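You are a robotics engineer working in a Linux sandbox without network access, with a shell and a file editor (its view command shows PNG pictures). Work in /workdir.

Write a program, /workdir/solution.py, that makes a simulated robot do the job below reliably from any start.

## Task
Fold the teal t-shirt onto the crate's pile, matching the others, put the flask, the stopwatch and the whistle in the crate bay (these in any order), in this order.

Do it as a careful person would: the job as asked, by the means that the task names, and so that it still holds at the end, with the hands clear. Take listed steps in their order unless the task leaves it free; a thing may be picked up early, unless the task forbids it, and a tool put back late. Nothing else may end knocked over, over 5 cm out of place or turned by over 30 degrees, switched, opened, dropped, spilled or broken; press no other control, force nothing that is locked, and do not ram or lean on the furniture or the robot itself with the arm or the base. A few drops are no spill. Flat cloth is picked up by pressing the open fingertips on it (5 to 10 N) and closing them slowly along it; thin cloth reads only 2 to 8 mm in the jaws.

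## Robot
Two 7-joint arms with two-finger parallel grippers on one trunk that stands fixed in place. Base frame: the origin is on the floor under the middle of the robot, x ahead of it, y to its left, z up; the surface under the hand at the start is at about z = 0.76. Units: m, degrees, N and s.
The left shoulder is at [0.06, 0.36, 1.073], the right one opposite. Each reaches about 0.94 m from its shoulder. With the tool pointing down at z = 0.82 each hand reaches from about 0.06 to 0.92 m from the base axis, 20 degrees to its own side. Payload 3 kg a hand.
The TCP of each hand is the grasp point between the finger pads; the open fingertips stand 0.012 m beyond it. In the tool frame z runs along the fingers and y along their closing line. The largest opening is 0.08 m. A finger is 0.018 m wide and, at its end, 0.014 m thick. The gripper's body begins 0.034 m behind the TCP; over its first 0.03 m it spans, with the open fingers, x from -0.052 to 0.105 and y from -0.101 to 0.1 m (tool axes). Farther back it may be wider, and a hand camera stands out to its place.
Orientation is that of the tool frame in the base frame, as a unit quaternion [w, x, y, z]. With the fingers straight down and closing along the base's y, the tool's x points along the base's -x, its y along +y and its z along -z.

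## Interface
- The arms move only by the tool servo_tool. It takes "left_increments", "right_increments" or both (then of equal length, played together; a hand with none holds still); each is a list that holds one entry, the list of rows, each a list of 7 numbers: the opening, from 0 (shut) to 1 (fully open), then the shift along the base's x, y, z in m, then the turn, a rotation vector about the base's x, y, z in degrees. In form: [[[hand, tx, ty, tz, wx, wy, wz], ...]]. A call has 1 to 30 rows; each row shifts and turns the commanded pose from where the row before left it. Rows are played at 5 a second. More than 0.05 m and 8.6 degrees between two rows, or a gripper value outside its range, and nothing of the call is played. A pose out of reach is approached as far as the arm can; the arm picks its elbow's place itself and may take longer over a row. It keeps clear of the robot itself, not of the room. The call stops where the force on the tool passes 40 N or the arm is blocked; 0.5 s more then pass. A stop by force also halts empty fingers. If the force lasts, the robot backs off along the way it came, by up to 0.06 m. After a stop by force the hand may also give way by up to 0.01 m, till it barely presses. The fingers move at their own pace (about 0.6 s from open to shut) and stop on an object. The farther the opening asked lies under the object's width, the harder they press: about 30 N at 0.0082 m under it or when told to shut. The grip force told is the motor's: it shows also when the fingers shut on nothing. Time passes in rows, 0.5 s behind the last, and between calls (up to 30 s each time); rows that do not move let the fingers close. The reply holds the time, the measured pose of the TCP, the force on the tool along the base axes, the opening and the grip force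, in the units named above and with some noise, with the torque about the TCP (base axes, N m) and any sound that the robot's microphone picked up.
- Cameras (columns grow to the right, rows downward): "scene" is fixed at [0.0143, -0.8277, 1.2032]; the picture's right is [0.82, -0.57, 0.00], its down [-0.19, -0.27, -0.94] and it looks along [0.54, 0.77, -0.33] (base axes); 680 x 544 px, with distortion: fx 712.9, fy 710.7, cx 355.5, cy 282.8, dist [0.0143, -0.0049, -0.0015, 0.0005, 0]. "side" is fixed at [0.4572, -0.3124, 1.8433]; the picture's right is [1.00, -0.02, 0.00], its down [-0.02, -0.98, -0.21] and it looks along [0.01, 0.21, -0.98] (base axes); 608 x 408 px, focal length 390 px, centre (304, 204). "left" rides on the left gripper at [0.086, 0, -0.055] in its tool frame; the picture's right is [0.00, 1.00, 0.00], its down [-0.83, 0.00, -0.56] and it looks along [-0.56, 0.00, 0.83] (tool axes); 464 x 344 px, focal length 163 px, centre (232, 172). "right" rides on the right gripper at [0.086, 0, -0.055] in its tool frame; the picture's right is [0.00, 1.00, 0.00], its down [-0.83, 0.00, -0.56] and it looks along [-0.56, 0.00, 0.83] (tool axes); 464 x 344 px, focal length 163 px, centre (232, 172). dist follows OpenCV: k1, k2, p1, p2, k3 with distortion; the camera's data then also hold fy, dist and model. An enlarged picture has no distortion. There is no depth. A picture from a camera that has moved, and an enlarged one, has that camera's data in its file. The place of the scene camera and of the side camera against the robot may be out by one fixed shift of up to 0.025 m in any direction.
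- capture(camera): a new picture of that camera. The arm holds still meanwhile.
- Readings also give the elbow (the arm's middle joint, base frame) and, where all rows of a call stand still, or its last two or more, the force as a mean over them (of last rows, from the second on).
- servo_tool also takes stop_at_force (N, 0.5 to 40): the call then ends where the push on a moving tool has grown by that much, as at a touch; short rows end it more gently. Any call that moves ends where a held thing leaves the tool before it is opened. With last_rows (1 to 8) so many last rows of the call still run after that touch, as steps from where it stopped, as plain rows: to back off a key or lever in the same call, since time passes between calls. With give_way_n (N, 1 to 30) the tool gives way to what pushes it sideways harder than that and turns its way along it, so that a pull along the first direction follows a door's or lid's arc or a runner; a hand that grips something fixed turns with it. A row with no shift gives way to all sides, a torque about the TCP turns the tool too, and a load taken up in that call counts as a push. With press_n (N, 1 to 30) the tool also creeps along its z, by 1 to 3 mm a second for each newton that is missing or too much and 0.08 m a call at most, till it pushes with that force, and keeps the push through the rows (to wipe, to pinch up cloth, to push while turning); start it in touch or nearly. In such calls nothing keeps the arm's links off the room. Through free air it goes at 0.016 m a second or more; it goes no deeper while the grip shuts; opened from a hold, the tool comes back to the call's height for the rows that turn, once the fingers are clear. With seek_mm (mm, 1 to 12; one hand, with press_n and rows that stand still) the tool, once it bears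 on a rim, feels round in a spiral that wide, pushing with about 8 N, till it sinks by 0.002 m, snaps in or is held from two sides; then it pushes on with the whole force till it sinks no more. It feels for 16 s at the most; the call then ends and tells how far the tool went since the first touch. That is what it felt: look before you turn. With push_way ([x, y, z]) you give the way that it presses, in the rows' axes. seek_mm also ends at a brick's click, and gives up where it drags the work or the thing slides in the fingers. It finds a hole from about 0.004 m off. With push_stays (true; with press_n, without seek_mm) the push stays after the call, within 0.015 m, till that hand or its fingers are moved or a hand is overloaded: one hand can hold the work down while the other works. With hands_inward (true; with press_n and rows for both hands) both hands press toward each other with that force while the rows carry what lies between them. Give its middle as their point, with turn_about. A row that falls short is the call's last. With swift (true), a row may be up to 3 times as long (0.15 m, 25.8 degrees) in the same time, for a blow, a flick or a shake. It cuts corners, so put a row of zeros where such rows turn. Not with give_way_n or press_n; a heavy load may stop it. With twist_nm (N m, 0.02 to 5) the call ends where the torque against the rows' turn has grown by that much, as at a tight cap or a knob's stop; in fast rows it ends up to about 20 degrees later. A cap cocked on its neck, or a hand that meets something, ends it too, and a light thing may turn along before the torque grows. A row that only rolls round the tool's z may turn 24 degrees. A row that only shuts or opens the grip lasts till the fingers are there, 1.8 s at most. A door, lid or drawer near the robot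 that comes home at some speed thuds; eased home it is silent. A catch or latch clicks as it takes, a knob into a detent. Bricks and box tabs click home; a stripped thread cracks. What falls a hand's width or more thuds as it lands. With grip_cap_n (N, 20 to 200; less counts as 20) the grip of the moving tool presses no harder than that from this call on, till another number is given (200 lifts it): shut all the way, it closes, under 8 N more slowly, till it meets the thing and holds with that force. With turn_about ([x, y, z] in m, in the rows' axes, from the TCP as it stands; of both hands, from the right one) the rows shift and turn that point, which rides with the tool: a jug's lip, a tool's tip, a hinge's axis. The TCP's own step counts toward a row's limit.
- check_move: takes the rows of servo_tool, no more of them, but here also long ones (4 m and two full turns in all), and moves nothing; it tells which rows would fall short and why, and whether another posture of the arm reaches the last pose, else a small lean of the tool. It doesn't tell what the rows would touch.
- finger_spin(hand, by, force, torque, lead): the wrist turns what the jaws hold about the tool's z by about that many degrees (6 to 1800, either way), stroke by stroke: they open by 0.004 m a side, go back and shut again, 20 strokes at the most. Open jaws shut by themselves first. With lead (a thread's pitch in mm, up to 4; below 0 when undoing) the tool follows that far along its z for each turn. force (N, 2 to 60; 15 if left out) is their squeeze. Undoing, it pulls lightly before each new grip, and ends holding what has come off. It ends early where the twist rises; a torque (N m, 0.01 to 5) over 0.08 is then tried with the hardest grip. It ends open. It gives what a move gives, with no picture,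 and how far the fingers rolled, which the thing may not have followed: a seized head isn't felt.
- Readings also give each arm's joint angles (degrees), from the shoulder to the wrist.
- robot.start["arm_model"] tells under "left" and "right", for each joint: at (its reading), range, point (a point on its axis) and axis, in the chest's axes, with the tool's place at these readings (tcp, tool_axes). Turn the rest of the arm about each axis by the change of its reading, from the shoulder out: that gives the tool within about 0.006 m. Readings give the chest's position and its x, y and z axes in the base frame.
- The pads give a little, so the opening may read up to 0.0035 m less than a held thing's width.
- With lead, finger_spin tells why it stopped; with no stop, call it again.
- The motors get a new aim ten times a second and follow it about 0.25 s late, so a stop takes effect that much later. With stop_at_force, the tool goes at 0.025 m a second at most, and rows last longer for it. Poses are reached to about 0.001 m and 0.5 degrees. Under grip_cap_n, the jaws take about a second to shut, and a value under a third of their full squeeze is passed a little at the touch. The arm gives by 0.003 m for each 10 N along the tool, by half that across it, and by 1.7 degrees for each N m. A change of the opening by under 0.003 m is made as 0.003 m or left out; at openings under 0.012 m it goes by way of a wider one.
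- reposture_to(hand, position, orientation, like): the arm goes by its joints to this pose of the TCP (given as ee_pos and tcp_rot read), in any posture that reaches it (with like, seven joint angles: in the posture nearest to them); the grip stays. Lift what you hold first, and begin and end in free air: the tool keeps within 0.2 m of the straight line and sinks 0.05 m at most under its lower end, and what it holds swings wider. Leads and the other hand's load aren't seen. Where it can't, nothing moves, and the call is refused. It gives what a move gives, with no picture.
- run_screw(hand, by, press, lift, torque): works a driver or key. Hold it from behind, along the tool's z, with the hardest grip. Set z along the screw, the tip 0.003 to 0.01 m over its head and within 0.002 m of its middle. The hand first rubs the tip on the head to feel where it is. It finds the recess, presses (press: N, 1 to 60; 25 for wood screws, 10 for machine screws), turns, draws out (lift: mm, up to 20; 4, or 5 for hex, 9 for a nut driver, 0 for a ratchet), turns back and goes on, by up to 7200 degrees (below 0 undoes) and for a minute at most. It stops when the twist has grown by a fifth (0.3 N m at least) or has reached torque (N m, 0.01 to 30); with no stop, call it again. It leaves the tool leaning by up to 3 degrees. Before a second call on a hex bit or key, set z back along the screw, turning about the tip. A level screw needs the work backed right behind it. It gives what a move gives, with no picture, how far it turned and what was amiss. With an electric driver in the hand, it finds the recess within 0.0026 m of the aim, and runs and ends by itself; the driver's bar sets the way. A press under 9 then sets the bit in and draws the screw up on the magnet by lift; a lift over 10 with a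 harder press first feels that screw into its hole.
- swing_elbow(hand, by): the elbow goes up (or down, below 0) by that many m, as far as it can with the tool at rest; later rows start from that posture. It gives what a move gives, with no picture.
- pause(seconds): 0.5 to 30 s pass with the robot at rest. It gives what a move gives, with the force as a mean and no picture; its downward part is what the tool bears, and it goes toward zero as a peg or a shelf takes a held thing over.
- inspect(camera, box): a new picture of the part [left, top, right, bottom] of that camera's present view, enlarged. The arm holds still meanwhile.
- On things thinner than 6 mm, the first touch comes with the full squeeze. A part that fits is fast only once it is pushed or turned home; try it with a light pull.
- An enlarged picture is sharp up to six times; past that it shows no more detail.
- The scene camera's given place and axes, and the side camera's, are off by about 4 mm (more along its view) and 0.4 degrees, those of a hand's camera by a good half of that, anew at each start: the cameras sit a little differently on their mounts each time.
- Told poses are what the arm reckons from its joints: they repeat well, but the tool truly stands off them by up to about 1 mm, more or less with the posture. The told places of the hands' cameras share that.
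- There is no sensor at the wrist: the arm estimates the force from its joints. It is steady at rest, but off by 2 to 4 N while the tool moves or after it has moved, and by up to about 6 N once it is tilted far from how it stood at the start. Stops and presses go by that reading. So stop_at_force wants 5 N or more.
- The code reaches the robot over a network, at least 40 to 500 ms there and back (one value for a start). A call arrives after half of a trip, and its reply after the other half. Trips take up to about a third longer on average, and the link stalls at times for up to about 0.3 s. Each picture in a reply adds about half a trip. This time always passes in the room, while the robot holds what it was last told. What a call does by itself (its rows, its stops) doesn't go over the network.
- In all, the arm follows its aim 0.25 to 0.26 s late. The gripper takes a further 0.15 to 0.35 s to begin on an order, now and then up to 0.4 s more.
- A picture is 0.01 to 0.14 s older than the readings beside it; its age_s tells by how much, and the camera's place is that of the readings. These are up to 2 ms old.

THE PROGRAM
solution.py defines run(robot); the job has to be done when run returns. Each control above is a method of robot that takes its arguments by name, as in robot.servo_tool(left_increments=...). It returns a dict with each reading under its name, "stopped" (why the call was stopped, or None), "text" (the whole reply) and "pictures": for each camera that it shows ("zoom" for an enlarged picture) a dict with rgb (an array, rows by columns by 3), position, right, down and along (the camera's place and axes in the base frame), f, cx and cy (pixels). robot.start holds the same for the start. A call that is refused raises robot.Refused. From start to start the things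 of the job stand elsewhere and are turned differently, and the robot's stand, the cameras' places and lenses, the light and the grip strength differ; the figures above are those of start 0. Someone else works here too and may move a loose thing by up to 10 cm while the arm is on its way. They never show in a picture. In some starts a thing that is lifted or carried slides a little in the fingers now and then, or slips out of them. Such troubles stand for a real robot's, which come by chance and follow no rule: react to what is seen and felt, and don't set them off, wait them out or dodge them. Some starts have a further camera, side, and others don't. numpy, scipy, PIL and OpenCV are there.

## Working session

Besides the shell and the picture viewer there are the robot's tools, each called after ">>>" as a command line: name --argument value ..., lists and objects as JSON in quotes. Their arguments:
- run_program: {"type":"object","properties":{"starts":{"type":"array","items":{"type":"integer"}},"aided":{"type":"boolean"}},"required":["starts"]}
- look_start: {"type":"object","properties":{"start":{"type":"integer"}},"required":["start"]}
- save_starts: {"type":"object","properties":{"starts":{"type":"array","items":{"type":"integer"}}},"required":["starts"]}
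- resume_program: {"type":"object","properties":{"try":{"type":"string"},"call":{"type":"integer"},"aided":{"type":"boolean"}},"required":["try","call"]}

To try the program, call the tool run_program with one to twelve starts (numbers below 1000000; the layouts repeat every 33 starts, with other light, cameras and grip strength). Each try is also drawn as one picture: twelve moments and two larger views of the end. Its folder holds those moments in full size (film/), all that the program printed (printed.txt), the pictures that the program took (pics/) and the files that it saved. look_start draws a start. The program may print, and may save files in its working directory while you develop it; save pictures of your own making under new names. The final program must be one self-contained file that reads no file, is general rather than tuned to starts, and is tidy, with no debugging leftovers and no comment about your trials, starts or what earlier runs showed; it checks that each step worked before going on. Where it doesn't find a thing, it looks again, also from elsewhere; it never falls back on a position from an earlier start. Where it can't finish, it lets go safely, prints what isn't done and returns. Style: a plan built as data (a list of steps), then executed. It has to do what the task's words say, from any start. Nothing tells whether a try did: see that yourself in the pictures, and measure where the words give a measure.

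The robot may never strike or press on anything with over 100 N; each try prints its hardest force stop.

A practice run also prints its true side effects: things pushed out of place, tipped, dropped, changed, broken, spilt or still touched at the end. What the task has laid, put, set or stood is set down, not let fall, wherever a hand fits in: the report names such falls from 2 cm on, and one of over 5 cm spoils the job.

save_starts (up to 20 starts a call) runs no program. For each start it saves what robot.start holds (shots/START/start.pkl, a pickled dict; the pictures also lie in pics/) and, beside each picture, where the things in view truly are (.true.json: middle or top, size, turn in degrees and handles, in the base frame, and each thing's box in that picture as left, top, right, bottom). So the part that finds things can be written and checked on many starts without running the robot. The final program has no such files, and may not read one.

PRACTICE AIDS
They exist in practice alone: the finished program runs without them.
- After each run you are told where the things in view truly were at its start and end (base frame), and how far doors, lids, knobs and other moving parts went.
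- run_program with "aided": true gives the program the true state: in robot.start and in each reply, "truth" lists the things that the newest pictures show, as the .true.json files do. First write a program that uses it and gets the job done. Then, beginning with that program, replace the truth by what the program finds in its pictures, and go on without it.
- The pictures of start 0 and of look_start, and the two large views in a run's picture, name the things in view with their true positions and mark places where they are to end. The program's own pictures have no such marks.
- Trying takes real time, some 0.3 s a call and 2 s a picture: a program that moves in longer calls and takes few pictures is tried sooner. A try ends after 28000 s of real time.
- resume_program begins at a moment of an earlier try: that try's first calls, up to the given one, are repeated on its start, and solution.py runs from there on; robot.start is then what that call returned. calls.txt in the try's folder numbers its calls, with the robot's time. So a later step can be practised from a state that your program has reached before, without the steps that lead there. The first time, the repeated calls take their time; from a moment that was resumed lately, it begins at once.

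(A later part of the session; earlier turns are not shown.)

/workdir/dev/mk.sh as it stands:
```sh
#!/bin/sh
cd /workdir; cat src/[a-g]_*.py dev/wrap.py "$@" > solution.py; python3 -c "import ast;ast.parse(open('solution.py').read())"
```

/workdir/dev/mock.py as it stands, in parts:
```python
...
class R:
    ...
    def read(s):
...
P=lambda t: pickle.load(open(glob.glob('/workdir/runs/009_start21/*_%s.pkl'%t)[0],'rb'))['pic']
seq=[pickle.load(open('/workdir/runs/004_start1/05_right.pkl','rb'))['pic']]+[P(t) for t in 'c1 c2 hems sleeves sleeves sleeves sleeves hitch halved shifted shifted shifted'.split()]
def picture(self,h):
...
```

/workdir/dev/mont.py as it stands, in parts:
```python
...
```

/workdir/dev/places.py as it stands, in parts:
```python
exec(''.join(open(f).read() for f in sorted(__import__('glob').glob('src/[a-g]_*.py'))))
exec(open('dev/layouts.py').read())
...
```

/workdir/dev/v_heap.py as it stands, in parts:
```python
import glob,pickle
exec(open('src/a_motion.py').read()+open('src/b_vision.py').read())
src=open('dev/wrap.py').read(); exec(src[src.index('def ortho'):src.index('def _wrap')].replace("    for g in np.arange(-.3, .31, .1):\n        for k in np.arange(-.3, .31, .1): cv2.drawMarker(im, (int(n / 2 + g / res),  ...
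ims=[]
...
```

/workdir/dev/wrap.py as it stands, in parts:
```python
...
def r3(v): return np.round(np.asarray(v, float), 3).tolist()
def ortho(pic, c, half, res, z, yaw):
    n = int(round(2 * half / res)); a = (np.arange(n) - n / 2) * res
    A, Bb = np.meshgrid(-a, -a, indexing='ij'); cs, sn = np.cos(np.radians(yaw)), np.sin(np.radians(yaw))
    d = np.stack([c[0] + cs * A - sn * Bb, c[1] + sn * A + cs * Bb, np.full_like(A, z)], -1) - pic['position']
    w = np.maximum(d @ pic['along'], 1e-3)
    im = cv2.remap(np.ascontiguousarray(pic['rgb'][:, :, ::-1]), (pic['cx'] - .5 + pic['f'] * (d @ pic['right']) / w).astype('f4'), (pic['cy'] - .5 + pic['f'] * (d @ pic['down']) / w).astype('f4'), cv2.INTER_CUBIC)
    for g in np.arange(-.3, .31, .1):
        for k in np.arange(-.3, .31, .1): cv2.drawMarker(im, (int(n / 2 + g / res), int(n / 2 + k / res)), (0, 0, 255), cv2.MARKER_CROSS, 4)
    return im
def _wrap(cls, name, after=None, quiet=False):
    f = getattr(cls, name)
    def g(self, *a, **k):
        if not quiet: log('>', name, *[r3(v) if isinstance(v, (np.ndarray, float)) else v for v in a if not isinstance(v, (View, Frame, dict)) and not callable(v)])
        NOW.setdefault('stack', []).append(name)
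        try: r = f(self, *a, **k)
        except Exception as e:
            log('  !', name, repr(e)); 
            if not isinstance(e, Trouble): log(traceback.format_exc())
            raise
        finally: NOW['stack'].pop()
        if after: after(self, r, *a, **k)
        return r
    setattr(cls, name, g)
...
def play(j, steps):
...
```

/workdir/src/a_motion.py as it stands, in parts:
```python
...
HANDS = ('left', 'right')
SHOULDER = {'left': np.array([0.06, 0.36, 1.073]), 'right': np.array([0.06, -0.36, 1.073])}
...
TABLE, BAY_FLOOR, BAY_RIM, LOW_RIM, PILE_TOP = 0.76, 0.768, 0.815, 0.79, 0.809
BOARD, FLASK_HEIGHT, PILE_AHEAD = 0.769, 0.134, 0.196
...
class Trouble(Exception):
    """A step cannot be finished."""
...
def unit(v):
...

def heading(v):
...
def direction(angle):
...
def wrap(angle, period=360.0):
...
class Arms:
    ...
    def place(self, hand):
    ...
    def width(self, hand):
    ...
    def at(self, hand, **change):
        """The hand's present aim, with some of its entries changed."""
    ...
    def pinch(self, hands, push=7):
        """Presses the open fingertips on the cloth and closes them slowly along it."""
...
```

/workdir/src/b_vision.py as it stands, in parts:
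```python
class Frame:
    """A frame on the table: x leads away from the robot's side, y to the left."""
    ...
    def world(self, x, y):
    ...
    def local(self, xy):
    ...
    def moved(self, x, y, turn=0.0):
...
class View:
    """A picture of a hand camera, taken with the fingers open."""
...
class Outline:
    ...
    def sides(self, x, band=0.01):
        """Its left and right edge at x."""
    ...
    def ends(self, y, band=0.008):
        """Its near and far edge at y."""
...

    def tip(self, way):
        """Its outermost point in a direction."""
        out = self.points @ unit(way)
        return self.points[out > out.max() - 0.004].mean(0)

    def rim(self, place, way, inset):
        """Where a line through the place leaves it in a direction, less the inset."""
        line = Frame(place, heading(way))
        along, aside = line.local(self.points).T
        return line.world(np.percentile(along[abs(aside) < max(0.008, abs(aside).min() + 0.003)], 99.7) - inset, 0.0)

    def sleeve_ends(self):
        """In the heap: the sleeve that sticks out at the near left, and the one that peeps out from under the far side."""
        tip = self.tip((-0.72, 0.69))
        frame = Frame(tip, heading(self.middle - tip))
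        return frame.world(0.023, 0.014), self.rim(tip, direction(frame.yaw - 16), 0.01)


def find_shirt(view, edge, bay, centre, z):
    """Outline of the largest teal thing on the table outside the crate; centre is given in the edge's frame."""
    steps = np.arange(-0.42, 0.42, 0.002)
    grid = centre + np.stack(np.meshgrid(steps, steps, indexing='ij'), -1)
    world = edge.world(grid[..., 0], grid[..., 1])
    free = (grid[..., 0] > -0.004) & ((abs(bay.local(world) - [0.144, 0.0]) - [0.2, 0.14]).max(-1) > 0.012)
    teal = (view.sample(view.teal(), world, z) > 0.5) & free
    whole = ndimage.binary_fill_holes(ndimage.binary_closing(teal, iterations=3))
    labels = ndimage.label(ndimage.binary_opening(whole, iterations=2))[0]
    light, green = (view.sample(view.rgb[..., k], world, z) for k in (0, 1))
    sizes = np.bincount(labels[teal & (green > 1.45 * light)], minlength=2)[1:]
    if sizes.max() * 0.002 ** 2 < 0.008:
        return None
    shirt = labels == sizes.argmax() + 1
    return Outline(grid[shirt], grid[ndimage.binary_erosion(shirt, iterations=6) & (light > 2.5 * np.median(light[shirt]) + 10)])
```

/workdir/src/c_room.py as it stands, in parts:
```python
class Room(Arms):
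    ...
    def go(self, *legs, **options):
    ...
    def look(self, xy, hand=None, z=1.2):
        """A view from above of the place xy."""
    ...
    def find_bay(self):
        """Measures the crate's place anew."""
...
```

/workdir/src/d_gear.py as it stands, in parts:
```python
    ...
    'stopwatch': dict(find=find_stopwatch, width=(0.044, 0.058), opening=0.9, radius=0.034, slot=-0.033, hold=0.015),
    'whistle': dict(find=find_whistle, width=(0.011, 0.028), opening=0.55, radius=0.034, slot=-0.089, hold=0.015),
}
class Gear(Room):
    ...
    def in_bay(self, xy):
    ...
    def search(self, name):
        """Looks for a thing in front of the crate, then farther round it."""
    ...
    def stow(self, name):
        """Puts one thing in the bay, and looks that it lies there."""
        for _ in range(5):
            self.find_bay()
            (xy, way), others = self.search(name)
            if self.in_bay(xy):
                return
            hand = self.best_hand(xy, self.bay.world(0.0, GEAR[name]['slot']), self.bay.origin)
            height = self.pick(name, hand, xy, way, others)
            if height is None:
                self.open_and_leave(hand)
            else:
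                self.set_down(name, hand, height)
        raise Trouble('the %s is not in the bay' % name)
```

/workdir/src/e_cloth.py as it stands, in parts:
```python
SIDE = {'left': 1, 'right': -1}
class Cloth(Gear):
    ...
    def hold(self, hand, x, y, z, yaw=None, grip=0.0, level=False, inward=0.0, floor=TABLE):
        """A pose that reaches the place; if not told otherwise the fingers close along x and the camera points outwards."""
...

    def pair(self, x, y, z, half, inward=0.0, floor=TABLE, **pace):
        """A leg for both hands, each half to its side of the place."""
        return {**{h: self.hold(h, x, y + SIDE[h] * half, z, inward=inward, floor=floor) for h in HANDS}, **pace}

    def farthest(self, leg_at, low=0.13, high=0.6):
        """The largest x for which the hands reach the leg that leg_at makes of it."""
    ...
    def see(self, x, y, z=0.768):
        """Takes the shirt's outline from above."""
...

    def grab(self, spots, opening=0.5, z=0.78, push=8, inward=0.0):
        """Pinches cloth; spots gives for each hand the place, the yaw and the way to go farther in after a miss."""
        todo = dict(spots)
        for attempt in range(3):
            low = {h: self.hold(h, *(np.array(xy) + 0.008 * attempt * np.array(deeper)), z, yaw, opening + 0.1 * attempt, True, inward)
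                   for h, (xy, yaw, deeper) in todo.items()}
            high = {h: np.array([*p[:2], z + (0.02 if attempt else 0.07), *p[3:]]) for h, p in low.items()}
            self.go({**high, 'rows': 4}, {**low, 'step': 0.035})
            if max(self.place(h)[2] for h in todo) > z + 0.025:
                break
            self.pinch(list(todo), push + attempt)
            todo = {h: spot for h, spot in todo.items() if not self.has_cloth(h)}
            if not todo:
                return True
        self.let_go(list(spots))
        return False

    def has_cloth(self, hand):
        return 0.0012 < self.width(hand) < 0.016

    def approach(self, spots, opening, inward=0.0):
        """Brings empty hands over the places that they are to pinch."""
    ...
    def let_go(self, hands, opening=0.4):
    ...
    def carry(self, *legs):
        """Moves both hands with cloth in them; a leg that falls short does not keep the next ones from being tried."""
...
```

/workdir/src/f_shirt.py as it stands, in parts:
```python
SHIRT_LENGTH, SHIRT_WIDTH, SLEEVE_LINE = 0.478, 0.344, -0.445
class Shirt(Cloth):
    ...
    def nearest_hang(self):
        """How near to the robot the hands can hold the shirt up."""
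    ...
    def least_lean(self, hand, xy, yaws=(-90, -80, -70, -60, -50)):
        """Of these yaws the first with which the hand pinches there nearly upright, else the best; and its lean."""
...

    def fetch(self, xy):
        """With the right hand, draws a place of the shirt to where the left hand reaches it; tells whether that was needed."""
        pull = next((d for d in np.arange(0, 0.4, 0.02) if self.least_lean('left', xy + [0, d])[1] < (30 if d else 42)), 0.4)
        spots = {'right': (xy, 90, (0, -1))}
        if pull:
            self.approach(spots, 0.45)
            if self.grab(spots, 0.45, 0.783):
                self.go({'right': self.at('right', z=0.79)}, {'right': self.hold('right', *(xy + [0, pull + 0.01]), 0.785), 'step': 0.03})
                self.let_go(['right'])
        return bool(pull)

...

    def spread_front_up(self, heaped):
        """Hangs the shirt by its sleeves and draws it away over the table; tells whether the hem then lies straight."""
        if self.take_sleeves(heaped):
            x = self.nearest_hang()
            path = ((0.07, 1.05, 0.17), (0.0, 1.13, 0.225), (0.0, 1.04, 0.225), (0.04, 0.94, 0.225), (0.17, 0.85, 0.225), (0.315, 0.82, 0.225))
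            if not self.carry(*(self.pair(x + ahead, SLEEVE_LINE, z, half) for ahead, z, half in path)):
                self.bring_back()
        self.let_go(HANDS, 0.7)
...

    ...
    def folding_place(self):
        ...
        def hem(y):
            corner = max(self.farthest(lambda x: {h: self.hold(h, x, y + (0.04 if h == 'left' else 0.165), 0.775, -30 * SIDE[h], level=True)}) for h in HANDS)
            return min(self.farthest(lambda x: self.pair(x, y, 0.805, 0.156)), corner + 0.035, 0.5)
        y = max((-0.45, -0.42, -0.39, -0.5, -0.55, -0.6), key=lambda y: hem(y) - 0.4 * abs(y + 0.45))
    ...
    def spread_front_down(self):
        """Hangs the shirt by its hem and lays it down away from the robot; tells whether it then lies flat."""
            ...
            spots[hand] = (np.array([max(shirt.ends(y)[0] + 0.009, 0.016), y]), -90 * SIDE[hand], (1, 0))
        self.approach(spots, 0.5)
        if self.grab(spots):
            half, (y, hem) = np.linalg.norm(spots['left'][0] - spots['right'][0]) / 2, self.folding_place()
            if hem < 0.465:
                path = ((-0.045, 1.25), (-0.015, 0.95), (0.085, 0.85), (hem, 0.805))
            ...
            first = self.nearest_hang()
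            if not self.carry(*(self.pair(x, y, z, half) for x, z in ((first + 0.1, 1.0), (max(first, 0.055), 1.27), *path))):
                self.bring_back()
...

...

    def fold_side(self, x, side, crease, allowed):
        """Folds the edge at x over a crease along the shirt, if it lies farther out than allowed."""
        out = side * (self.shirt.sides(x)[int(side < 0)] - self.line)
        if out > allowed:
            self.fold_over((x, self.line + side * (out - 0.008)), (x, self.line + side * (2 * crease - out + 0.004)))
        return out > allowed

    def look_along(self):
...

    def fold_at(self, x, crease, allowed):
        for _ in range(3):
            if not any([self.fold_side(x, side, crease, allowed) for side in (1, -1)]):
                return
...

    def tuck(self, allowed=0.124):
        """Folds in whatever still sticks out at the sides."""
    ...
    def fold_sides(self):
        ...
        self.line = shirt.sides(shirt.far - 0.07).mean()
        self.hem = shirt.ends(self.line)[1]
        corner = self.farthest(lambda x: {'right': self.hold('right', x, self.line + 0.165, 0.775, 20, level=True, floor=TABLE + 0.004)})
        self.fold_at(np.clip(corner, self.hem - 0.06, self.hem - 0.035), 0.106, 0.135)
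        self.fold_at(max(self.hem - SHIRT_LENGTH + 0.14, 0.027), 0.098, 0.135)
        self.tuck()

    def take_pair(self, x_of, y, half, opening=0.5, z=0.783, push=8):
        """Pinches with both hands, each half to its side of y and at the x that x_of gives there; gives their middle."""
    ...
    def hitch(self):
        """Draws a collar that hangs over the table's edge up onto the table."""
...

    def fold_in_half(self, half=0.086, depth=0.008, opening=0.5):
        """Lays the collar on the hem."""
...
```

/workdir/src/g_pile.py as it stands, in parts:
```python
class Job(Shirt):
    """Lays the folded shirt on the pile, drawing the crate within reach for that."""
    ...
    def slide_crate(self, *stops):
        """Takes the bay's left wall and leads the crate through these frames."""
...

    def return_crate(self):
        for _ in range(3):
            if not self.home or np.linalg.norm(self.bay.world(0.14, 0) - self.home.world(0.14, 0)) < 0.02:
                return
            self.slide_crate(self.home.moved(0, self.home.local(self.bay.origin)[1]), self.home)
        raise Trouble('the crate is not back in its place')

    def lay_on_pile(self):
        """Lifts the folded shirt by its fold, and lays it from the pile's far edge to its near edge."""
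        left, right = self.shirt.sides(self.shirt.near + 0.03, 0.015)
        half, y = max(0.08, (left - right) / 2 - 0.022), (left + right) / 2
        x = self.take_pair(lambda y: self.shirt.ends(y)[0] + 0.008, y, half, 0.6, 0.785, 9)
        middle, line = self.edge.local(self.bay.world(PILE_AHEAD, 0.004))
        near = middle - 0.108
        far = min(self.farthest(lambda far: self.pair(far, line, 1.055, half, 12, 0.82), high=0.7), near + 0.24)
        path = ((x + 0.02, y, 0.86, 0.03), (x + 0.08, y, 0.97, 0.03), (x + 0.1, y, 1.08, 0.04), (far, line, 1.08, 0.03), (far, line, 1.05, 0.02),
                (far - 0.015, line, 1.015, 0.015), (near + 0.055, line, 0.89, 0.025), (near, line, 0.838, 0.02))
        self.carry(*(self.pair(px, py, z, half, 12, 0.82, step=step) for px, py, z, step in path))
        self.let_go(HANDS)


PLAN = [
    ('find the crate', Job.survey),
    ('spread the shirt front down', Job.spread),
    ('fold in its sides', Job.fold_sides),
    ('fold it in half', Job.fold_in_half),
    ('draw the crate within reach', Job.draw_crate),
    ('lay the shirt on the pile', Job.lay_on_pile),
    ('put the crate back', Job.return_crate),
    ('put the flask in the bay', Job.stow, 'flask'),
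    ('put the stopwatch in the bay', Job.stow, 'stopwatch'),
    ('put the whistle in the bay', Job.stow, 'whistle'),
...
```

>>> resume_program --try "015_start10" --call 30

```text
start 10: the program ran to its end; ended at 94 s after 4 calls; force stops 0; side effects: js tee is still touched; picture: runs/019_start10/film.png
truly, at the start (base frame, m): teal t-shirt middle [0.628, -0.461, 0.79], its own corners (two of the hem, then the upper outer ends) [[0.549, -0.45, 0.762], [0.62, -0.491, 0.765], [0.626, -0.548, 0.761], [0.563, -0.379, 0.761]], the middle of its top edge [0.729, -0.475, 0.769], 18% lying open; flask middle [0.561, 0.271, 0.836], turned -97.0 degrees; crate bay top [0.687, 0.22, 0.768], turned -90.0 degrees; stopwatch middle [0.564, 0.182, 0.778], turned -89.0 degrees; whistle middle [0.562, 0.092, 0.778], turned -77.0 degrees; gear board middle [0.563, 0.179, 0.764], turned -89.0 degrees; squad crate middle [0.831, 0.221, 0.787], turned -90.0 degrees; folded teal t-shirt middle [0.883, 0.225, 0.799], turned -89.0 degrees; folded teal t-shirt middle [0.881, 0.222, 0.778], turned -90.0 degrees; table box right latch middle [0.66, 0.645, 0.879], turned to 148.0 degrees (shut 0.0, open 150.0)
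truly, at the end (base frame, m): teal t-shirt middle [0.742, -0.201, 0.766], its own corners (two of the hem, then the upper outer ends) [[0.555, -0.025, 0.775], [0.547, -0.352, 0.774], [0.838, -0.451, 0.766], [0.848, 0.009, 0.773]], the middle of its top edge [0.719, -0.208, 0.762], 67% lying open; flask middle [0.561, 0.271, 0.836], turned -97.0 degrees; stopwatch middle [0.564, 0.182, 0.778], turned -89.0 degrees; whistle middle [0.562, 0.092, 0.778], turned -77.0 degrees; gear board middle [0.563, 0.179, 0.764], turned -89.0 degrees; squad crate middle [0.831, 0.221, 0.787], turned -90.0 degrees; kitchen scale tare button middle [0.794, -0.665, 0.779], slid to -0.0 (shut 0.0, open 0.002); folded teal t-shirt middle [0.881, 0.222, 0.778], turned -90.0 degrees; kitchen scale middle [0.88, -0.61, 0.769], turned -90.0 degrees; folded teal t-shirt middle [0.883, 0.225, 0.799], turned -89.0 degrees
truly, parts that move: table box right latch turns from 0 (shut) to 150 (open) degrees: 148 at the start, 148 to 148 on the way, 148 at the end; kitchen scale tare button slides from 0 (shut) to 2 (open) mm: -0 at the start, -0 to -0 on the way, -0 at the end
```

```bash
cd /workdir; grep -h -E "VARIANT|PINCH" runs/01[789]_start10/log.txt | cut -c1-190 ; python3 dev/mont.py tmp/a.png 5 300 runs/01[789]_start10/s*.png
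```

```text
    5   0.0 VARIANT 0,0.5,8
   93  93.6 PINCH left w0.0080 z0.7748 lean[ 0. -0.] yaw-90 right w0.0032 z0.7746 lean[ 0. -0.] yaw90
  148 100.0 PINCH left w0.0032 z0.7745 lean[ 0. -0.] yaw-90
    3   0.0 VARIANT 0.006,0.62,8
  108  93.9 PINCH left w0.0042 z0.7747 lean[ 0. -0.] yaw-90 right w0.0035 z0.7744 lean[ 0. -0.] yaw90
    5   0.0 VARIANT 0,0.65,8
   99  93.0 PINCH left w0.0038 z0.7746 lean[ 0. -0.] yaw-90 right w0.0038 z0.7743 lean[ 0. -0.] yaw90
```

```bash
cd /workdir && cat > dev/t_fetch.py <<'E'
import glob,pickle,os,sys
exec(''.join(open(f).read() for f in sorted(glob.glob('src/[a-g]_*.py'))))
w=open('dev/wrap.py').read(); exec(w[w.index('def ortho'):w.index('def _wrap')])
ims=[]
for r in sys.argv[1:]:
    fs=sorted(glob.glob(f'runs/{r}/0[345]_take_sleeves.pkl'))[:2]; O=[]
    for f in fs:
        d=pickle.load(open(f,'rb')); e=Frame(*d['edge']); o=find_shirt(View(d['pic']),e,Frame(*d['bay']),e.local(d['xy']),0.765); O.append(o)
        if len(O)==1: l,rr=o.sleeve_ends(); ac=unit(rr-l); c=e.world(*(o.middle+[0,0.02])); pts=[l,rr]
        else: pts=[o.tip((0,1))-[0,.016],o.rim(rr,ac,.01),o.rim(o.points[o.points@ac>(o.points@ac).max()-0.014].mean(0),ac,0.01)]
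        im=ortho(d['pic'],c,.18,.0009,.765,e.yaw)
        for p,col in zip(pts,[(0,255,255),(0,255,255),(255,0,255)]):
            q=(e.local(c)-p)/.0009+200; cv2.circle(im,(int(q[1]),int(q[0])),3,col,-1)
        cv2.putText(im,r,(4,20),0,.6,(0,0,255),2); ims.append(im)
while len(ims)%4: ims.append(ims[0]*0)
cv2.imwrite('tmp/a.png',np.vstack([np.hstack(ims[i:i+4]) for i in range(0,len(ims),4)]))
E
python3 dev/t_fetch.py 014_start10 014_start15 014_start7 015_start10 015_start27 015_start4 015_start8
```

```text
(no output)
```

View /workdir/tmp/a.png

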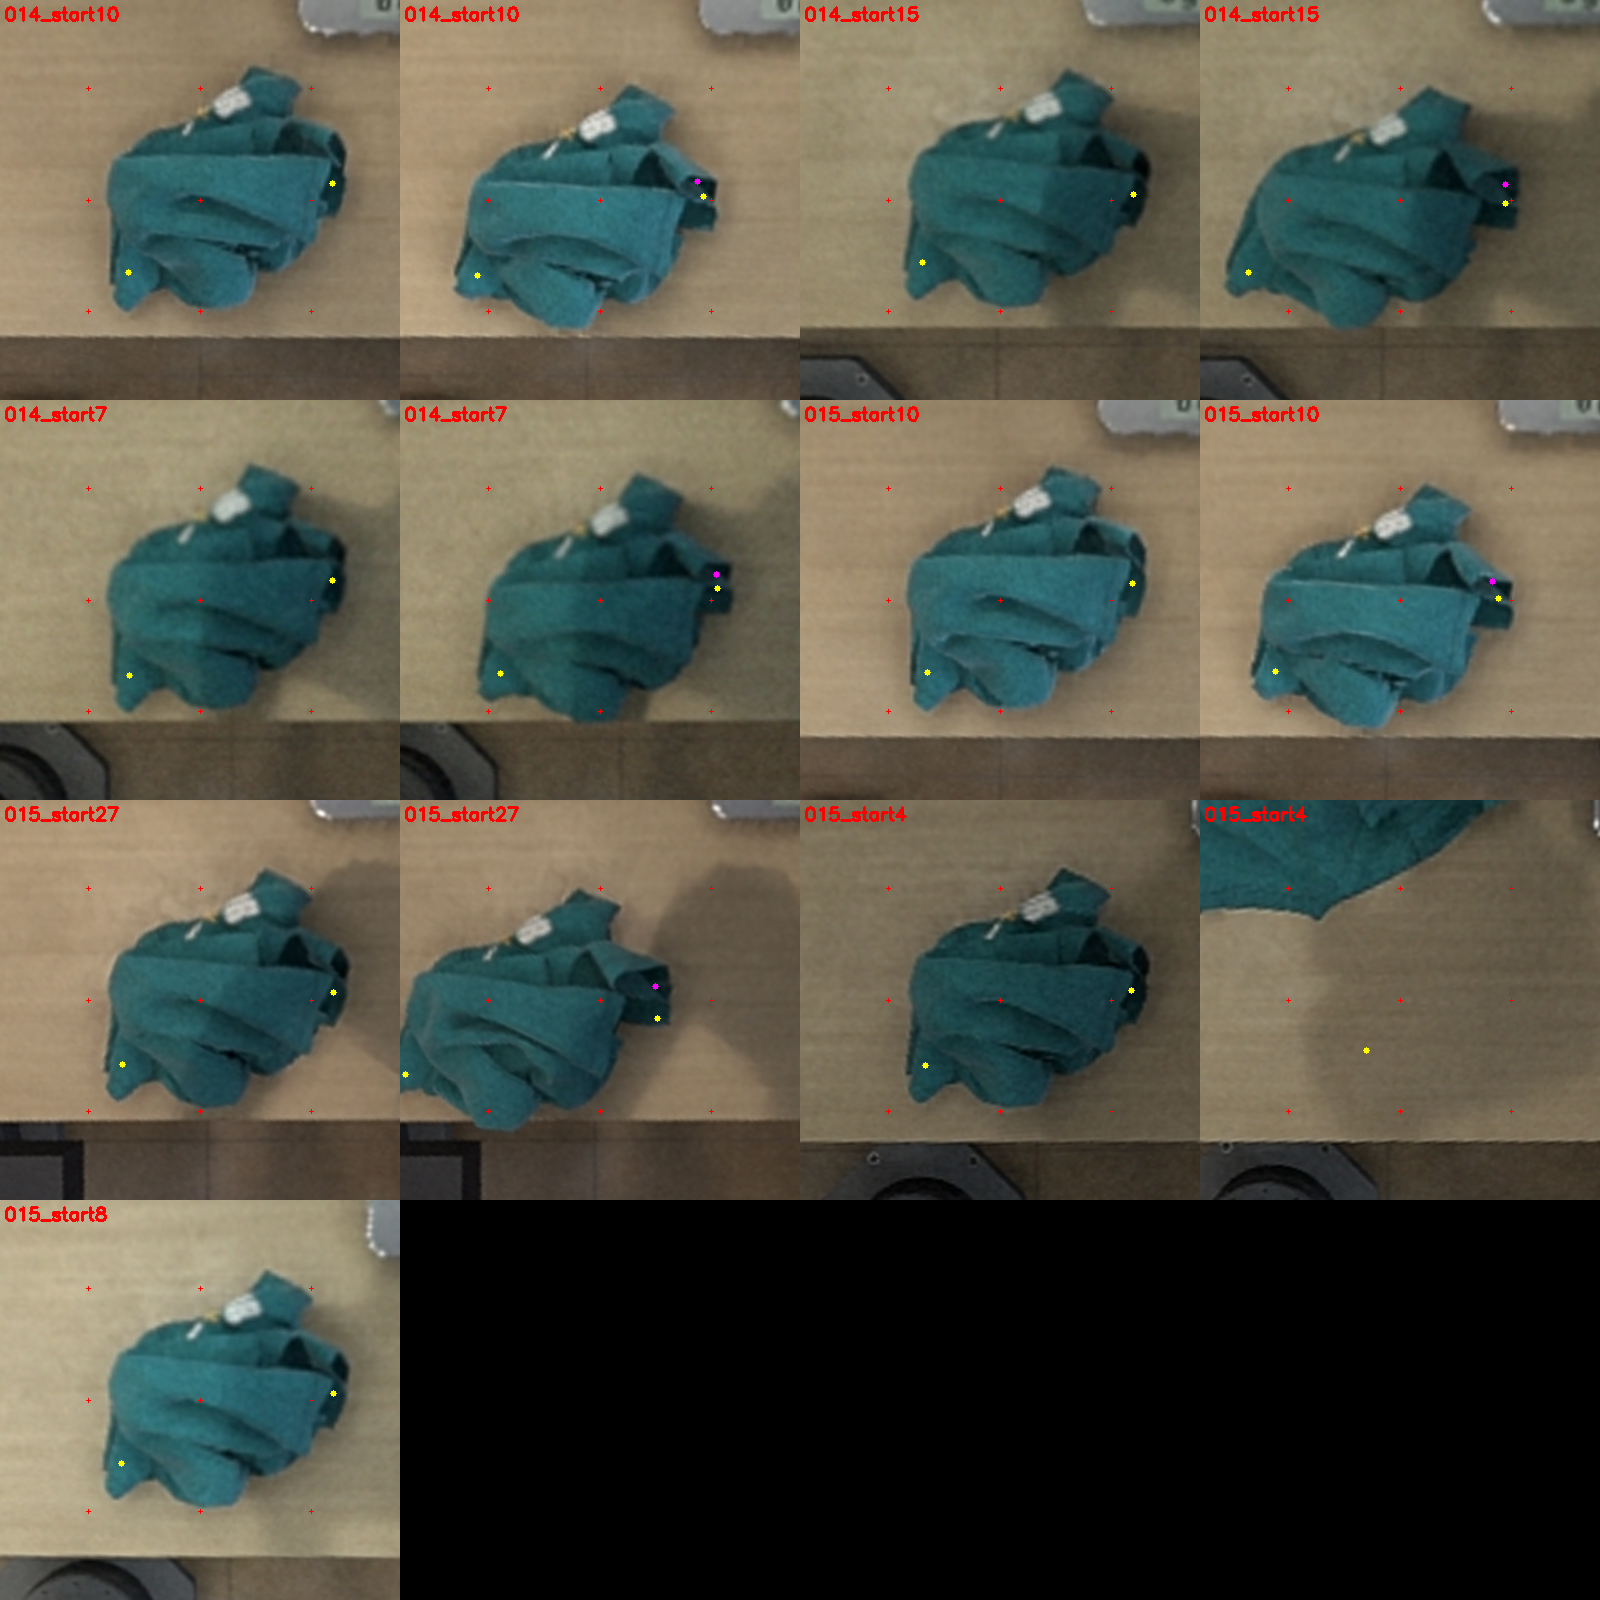

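```bash
cd /workdir && python3 - <<'E'
p='src/b_vision.py'; s=open(p).read()
a=s.index('    def tip(self, way):'); b=s.index('    def rim(')
s=s[:a]+'''    def tip(self, way, depth=0.004):
        """The middle of its outermost part in a direction."""
        out = self.points @ unit(way)
        return self.points[out > out.max() - depth].mean(0)

'''+s[b:]
a=s.index('    def sleeve_ends(self):'); b=s.index('def find_shirt(')
s=s[:a]+'''    def near_flap(self):
        """A place on the flap that sticks out of a heap towards the robot's left."""
        tip = self.tip((-0.72, 0.69))
        return Frame(tip, heading(self.middle - tip)).world(0.023, 0.014)


'''+s[b:]
open(p,'w').write(s)
p='src/f_shirt.py'; s=open(p).read()
a=s.index('    def fetch(self'); b=s.index('    def spread_front_up(')
s=s[:a]+'''    def fetch(self, xy, least):
        """With the right hand, draws a place of the shirt to the left till the left hand reaches it; gives where it then lies."""
        def handy(place):
            return self.least_lean('left', place)[1] < 30 and np.linalg.norm(self.edge.world(*place) - SHOULDER['right'][:2]) > 0.28
        shifts = sorted((np.array([k * d, d]) for d in np.arange(least, 0.3, 0.02) for k in (0.2, 0.0, 0.5, 0.8)), key=lambda s: round(s[1], 3))
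        goal = next((xy + s for s in shifts if handy(xy + s)), xy)
        spots = {'right': (xy, 90, (0, -1))}
        if goal[1] > xy[1]:
            self.approach(spots, 0.45)
            if self.grab(spots, 0.45, 0.783, thickest=0.016):
                self.go({'right': self.at('right', z=0.79)}, {'right': self.hold('right', *(goal + [0, 0.008]), 0.785), 'step': 0.03})
                self.let_go(['right'])
            self.see(*self.shirt.middle, 0.765)
        return goal

    def take_sleeves(self, heaped):
        """Pinches the shirt's left and right ends; a heap is first drawn out by its near flap, which bares the other sleeve."""
        shirt = self.see(0.15, -0.55)
        left = self.fetch(shirt.near_flap(), 0.06) if heaped else self.fetch(shirt.tip((0, 1), 0.025), 0.0)
        shirt = self.shirt
        left, right = shirt.rim(left, (0, 1), 0.017), shirt.rim(shirt.tip((0, -1), 0.014), (0, -1), 0.011)
        left[0], right[0] = max(left[0], 0.016), max(right[0], 0.016)
        yaw = self.least_lean('left', left)[0]
        spots = {'right': (right, 90, (0, 1)), 'left': (left, yaw, (0, -1))}
        if left[1] - right[1] < 0.16:
            return False
        self.approach(spots, 0.5, 12)
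        if not self.grab(spots, 0.55, 0.783, inward=12, thickest=0.016):
            return False
        self.go({h: self.hold(h, *(xy + [0, 0.04 * SIDE[h]]), 0.86, yaw) for h, (xy, yaw, _) in spots.items()})
        return True

'''+s[b:]
s=s.replace("""        self.approach(spots, 0.5)
        if self.grab(spots):
            half, (y, hem)""","""        self.approach(spots, 0.62)
        if self.grab(spots, 0.62):
            half, (y, hem)""")
open(p,'w').write(s)
p='src/e_cloth.py'; s=open(p).read()
a=s.index('    def grab(self'); b=s.index('    def has_cloth(')
s=s[:a]+'''    def grab(self, spots, opening=0.5, z=0.78, push=8, inward=0.0, thickest=0.0062):
        """Pinches cloth; spots gives for each hand the place, the yaw and the way to go farther in after a miss."""
        todo, misses = list(spots), dict.fromkeys(spots, 0)
        for attempt in range(3):
            low = {h: self.hold(h, *(np.add(xy, 0.008 * misses[h] * np.array(deeper))), z, yaw, opening + 0.1 * misses[h], True, inward * (abs(yaw) == 90))
                   for h, (xy, yaw, deeper) in spots.items() if h in todo}
            rise = {h: 0.07 if not attempt else 0.0 if self.has_cloth(h) else 0.02 for h in todo}
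            self.go({**{h: p + [0, 0, rise[h], 0, 0, 0, 0] for h, p in low.items()}, 'rows': 3}, {**low, 'step': 0.035})
            if max(self.place(h)[2] for h in todo) > z + 0.025:
                break
            self.pinch(todo, push + attempt)
            misses = {h: n + (not self.has_cloth(h)) for h, n in misses.items()}
            todo = [h for h in todo if not self.has_cloth(h) or (self.width(h) > thickest and not attempt)]
            if not todo:
                return True
        self.let_go(list(spots))
        return False

'''+s[b:]
open(p,'w').write(s)
E
grep -n "def reach" -A16 src/a_motion.py | head -3
```

```text
84:def reach(hand, xy, z, yaw, grip=0.0, level=False, floor=TABLE, lean=(0.0, 0.0)):
85-    """The pose at this place that leans least from the given lean; level keeps the closing line level."""
86-    best, most_room = pose(xy, z, yaw, lean, grip), -np.inf
```

```bash
cd /workdir && python3 - <<'E'
p='src/f_shirt.py'; s=open(p).read()
a=s.index('    def fold_in_half(')
s=s[:a]+'''    def fold_in_half(self):
        """Lays the collar on the hem; after a slip it takes the collar back and begins again."""
        for _ in range(3):
            for _ in range(2):
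                if min(self.shirt.ends(self.line + y)[0] for y in (0.075, -0.075)) < 0.004:
                    self.hitch()
            left, right = self.shirt.sides(self.shirt.near + 0.035)
            y, half = (left + right) / 2, np.clip((left - right) / 2 - 0.013, 0.07, 0.086)
            x = self.take_pair(lambda y: max(self.shirt.ends(y)[0], 0.008) + 0.007, y, half, 0.55)
            end = min(self.hem - 0.033, self.farthest(lambda x: self.pair(x, self.line, 0.8, half, 12)))
            path = ((-0.415, 0.83), (-0.375, 0.89), (-0.28, 0.95), (-0.19, 0.96), (-0.05, 0.875), (0.0, 0.8))
            laid = self.carry(*(self.pair(end + ahead, self.line, z, half, 12, step=0.033) for ahead, z in path))
            if not laid:
                self.go(self.pair(x, y, 0.8, half, 12, step=0.03))
            self.let_go(HANDS)
            if laid:
                self.see(end - 0.09, self.line, 0.778)
                return
            self.look_along()
            self.tuck()
        raise Trouble('the shirt kept slipping from the fingers')
'''
s=s.replace('''    def fold_side(self, x, side, crease, allowed):
        """Folds the edge at x over a crease along the shirt, if it lies farther out than allowed."""''','''    def fold_side(self, x, side, crease, allowed, slant=0.0):
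        """Folds the edge at x over a crease along the shirt, if it lies farther out than allowed."""''')
s=s.replace("(x, self.line + side * (2 * crease - out + 0.004)))","(max(x - slant, 0.027), self.line + side * (2 * crease - out + 0.004)))")
s=s.replace("def fold_at(self, x, crease, allowed):","def fold_at(self, x, crease, slant=0.0):").replace("self.fold_side(x, side, crease, allowed) for side","self.fold_side(x, side, crease, 0.135, slant) for side")
s=s.replace("self.hem - 0.035), 0.106, 0.135)","self.hem - 0.035), 0.11)").replace("0.027), 0.098, 0.135)","0.027), 0.1, 0.018)")
s=s.replace("self.hem = shirt.ends(self.line)[1]","self.hem = max(shirt.ends(self.line)[1], shirt.near + SHIRT_LENGTH - 0.012 if shirt.near > 0.01 else 0.0)")
s=s.replace("corner + 0.035, 0.5)","corner + 0.035, min(0.46 + 0.6 * self.nearest_hang(), 0.5))")
s=s.replace("if hem < 0.465:","if hem < 0.46:")
s=s.replace("""            if not self.carry(*(self.pair(x, y, z, half) for x, z in ((first + 0.1, 1.0), (max(first, 0.055), 1.27), *path))):""","""            path = ((first + 0.1, 1.0), (max(first, 0.055), 1.27), *path)
            if not self.carry(*(self.pair(x, y, z, half, step=0.03 if z < 0.9 else 0.048) for x, z in path)):""")
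open(p,'w').write(s)
E
sed -i "s/^Job.spread = spread//; s/PLAN\[:4\]/PLAN/" dev/f3.py; cat > dev/f3.py <<'E'
def spread(self):
    for attempt in range(2):
        if (self.spread_front_up(attempt == 0) or attempt) and self.spread_front_down(): return
    raise Trouble('not flat')
Job.spread = spread
def run(robot):
    j = Job(robot); play(j, PLAN[:7])
    if j.bay: j.look(j.bay.world(0.19, 0), z=1.15)
E
sed -n '/def spread_front_down/,/def fold_side/p' src/f_shirt.py
```

```text
    def spread_front_down(self):
        """Hangs the shirt by its hem and lays it down away from the robot; tells whether it then lies flat."""
        shirt, spots = self.shirt, {}
        for hand in HANDS:
            y = shirt.sides(shirt.near + 0.035)[HANDS.index(hand)] - SIDE[hand] * 0.017
            spots[hand] = (np.array([max(shirt.ends(y)[0] + 0.009, 0.016), y]), -90 * SIDE[hand], (1, 0))
        self.approach(spots, 0.62)
        if self.grab(spots, 0.62):
            half, (y, hem) = np.linalg.norm(spots['left'][0] - spots['right'][0]) / 2, self.folding_place()
            if hem < 0.46:
                path = ((-0.045, 1.25), (-0.015, 0.95), (0.085, 0.85), (hem, 0.805))
            else:
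                path = ((0.015, 1.25), (0.025, 1.2), (0.285, 0.97), (hem, 0.795))
            first = self.nearest_hang()
            path = ((first + 0.1, 1.0), (max(first, 0.055), 1.27), *path)
            if not self.carry(*(self.pair(x, y, z, half, step=0.03 if z < 0.9 else 0.048) for x, z in path)):
                self.bring_back()
            self.let_go(HANDS)
        shirt = self.see(0.24, self.folding_place()[0])
        widths = [-np.diff(shirt.sides(shirt.far - x))[0] for x in (0.045, 0.1, 0.15)]
        return all(abs(w - SHIRT_WIDTH) < 0.022 for w in widths) and shirt.far - shirt.near > 0.3 and len(shirt.printed) < 150

    def spread(self):
        for attempt in range(4):
            if (self.spread_front_up(attempt == 0) or attempt % 2) and self.spread_front_down():
                return
        raise Trouble('the shirt does not lie flat')

    def fold_side(self, x, side, crease, allowed, slant=0.0):
```

```bash
cd /workdir && python3 - <<'E'
p='src/e_cloth.py'; s=open(p).read()
s=s.replace('''    def pair(self, x, y, z, half, inward=0.0, floor=TABLE, **pace):
        """A leg for both hands, each half to its side of the place."""
        return {**{h: self.hold(h, x, y + SIDE[h] * half, z, inward=inward, floor=floor) for h in HANDS}, **pace}
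''','''    def pair(self, x, y, z, half, inward=0.0, floor=TABLE, turn=0.0, **pace):
        """A leg for both hands, each half to its side of the place."""
        places = {h: Frame((x, y), turn).world(0.0, SIDE[h] * half) for h in HANDS}
        return {**{h: self.hold(h, *xy, z, inward=inward, floor=floor) for h, xy in places.items()}, **pace}
''')
open(p,'w').write(s)
p='src/g_pile.py'; s=open(p).read()
a=s.index('    def return_crate('); b=s.index('PLAN = [')
s=s[:a]+'''    def return_crate(self):
        """Slides the crate home, leaving no less room in front of it than there was."""
        if not self.home:
            return
        corners = np.array([[-0.056, -0.056, 0.344], [-0.14, 0.14, 0.0]])
        for attempt in range(4):
            off = self.home.local(self.bay.world(*corners)) - corners.T
            if np.linalg.norm(off, axis=1).max() < 0.035 and off[:2, 0].min() > -0.006 * (1 + attempt):
                return
            if attempt < 3:
                goal = self.home.moved(0.012, 0.0, 2.0)
                self.slide_crate(goal.moved(0, goal.local(self.bay.origin)[1]), goal)
        raise Trouble('the crate is not back in its place')

    def lay_on_pile(self):
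        """Lifts the folded shirt by its fold, and lays it from the pile's far edge to its near edge."""
        left, right = self.shirt.sides(self.shirt.near + 0.03, 0.015)
        half, y = max(0.08, (left - right) / 2 - 0.022), (left + right) / 2
        x = self.take_pair(lambda y: self.shirt.ends(y)[0] + 0.008, y, half, 0.62, 0.785, 9)
        pile = Frame(self.edge.local(self.bay.world(PILE_AHEAD, 0.004)), wrap(self.bay.yaw - self.edge.yaw))

        def over(ahead, z, step=0.03):
            return self.pair(*pile.world(ahead, 0.0), z, half, 12, 0.82, pile.yaw, step=step)
        far = self.farthest(lambda ahead: over(ahead, 1.055), -0.1, 0.132)
        self.carry(*(self.pair(x + ahead, y, z, half, 12, 0.82, step=0.03) for ahead, z in ((0.02, 0.86), (0.08, 0.97), (0.1, 1.08))),
                   over(far, 1.08), over(far, 1.05, 0.02), over(far - 0.015, 1.015, 0.015), over(-0.053, 0.89, 0.025), over(-0.108, 0.838, 0.02))
        self.let_go(HANDS)
        self.look(self.bay.world(PILE_AHEAD, 0), z=1.15)


'''+s[b:]
open(p,'w').write(s)
p='src/d_gear.py'; s=open(p).read()
s=s.replace("opening=0.55, radius","opening=0.47, radius")
s=s.replace('''        for _ in range(5):
            self.find_bay()
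            (xy, way), others = self.search(name)
            if self.in_bay(xy):
                return
''','''        for attempt in range(6):
            self.find_bay()
            (xy, way), others = self.search(name)
            if self.in_bay(xy):
                return
            if attempt == 5:
                break
''')
open(p,'w').write(s)
s=open('dev/f3.py').read()
s=s[:s.index('def run')]+"def run(robot):\n    play(Job(robot), PLAN)\n"; open('dev/f3.py','w').write(s)
s=open('dev/mock.py').read()
s=s.replace("seq=[pickle.load(open('/workdir/runs/004_start1/05_right.pkl','rb'))['pic']]+","seq=[pickle.load(open('/workdir/runs/004_start1/05_right.pkl','rb'))['pic']]*2+"); open('dev/mock.py','w').write(s)
E
sh dev/mk.sh dev/f3.py && python3 dev/mock.py; grep -E "SHORT|FAILED|Error|!|= " tmp/m_start21/log.txt | cut -c1-200
```

```text
    0  25.6 = take_sleeves True
    0  32.4    SHORT right [0.881, -0.41, 0.97, 90.0, 7.985, -0.486, 0.7] -0.0
    0  36.2 = spread_front_up True
    1  43.8 = folding_place (-0.42, 0.31921875)
    2  53.6 = folding_place (-0.42, 0.31921875)
    2  57.6 = spread_front_down True
    2  68.0    SHORT right [0.844, -0.138, 0.97, 0.0, 5.773, 1.634, 0.4] -0.0
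    2  78.4    SHORT right [0.844, -0.242, 0.97, 0.0, 0.0, 0.0, 0.4] -0.001
    3 156.2 = crate_shift [-0.12439844 -0.32      ]
```

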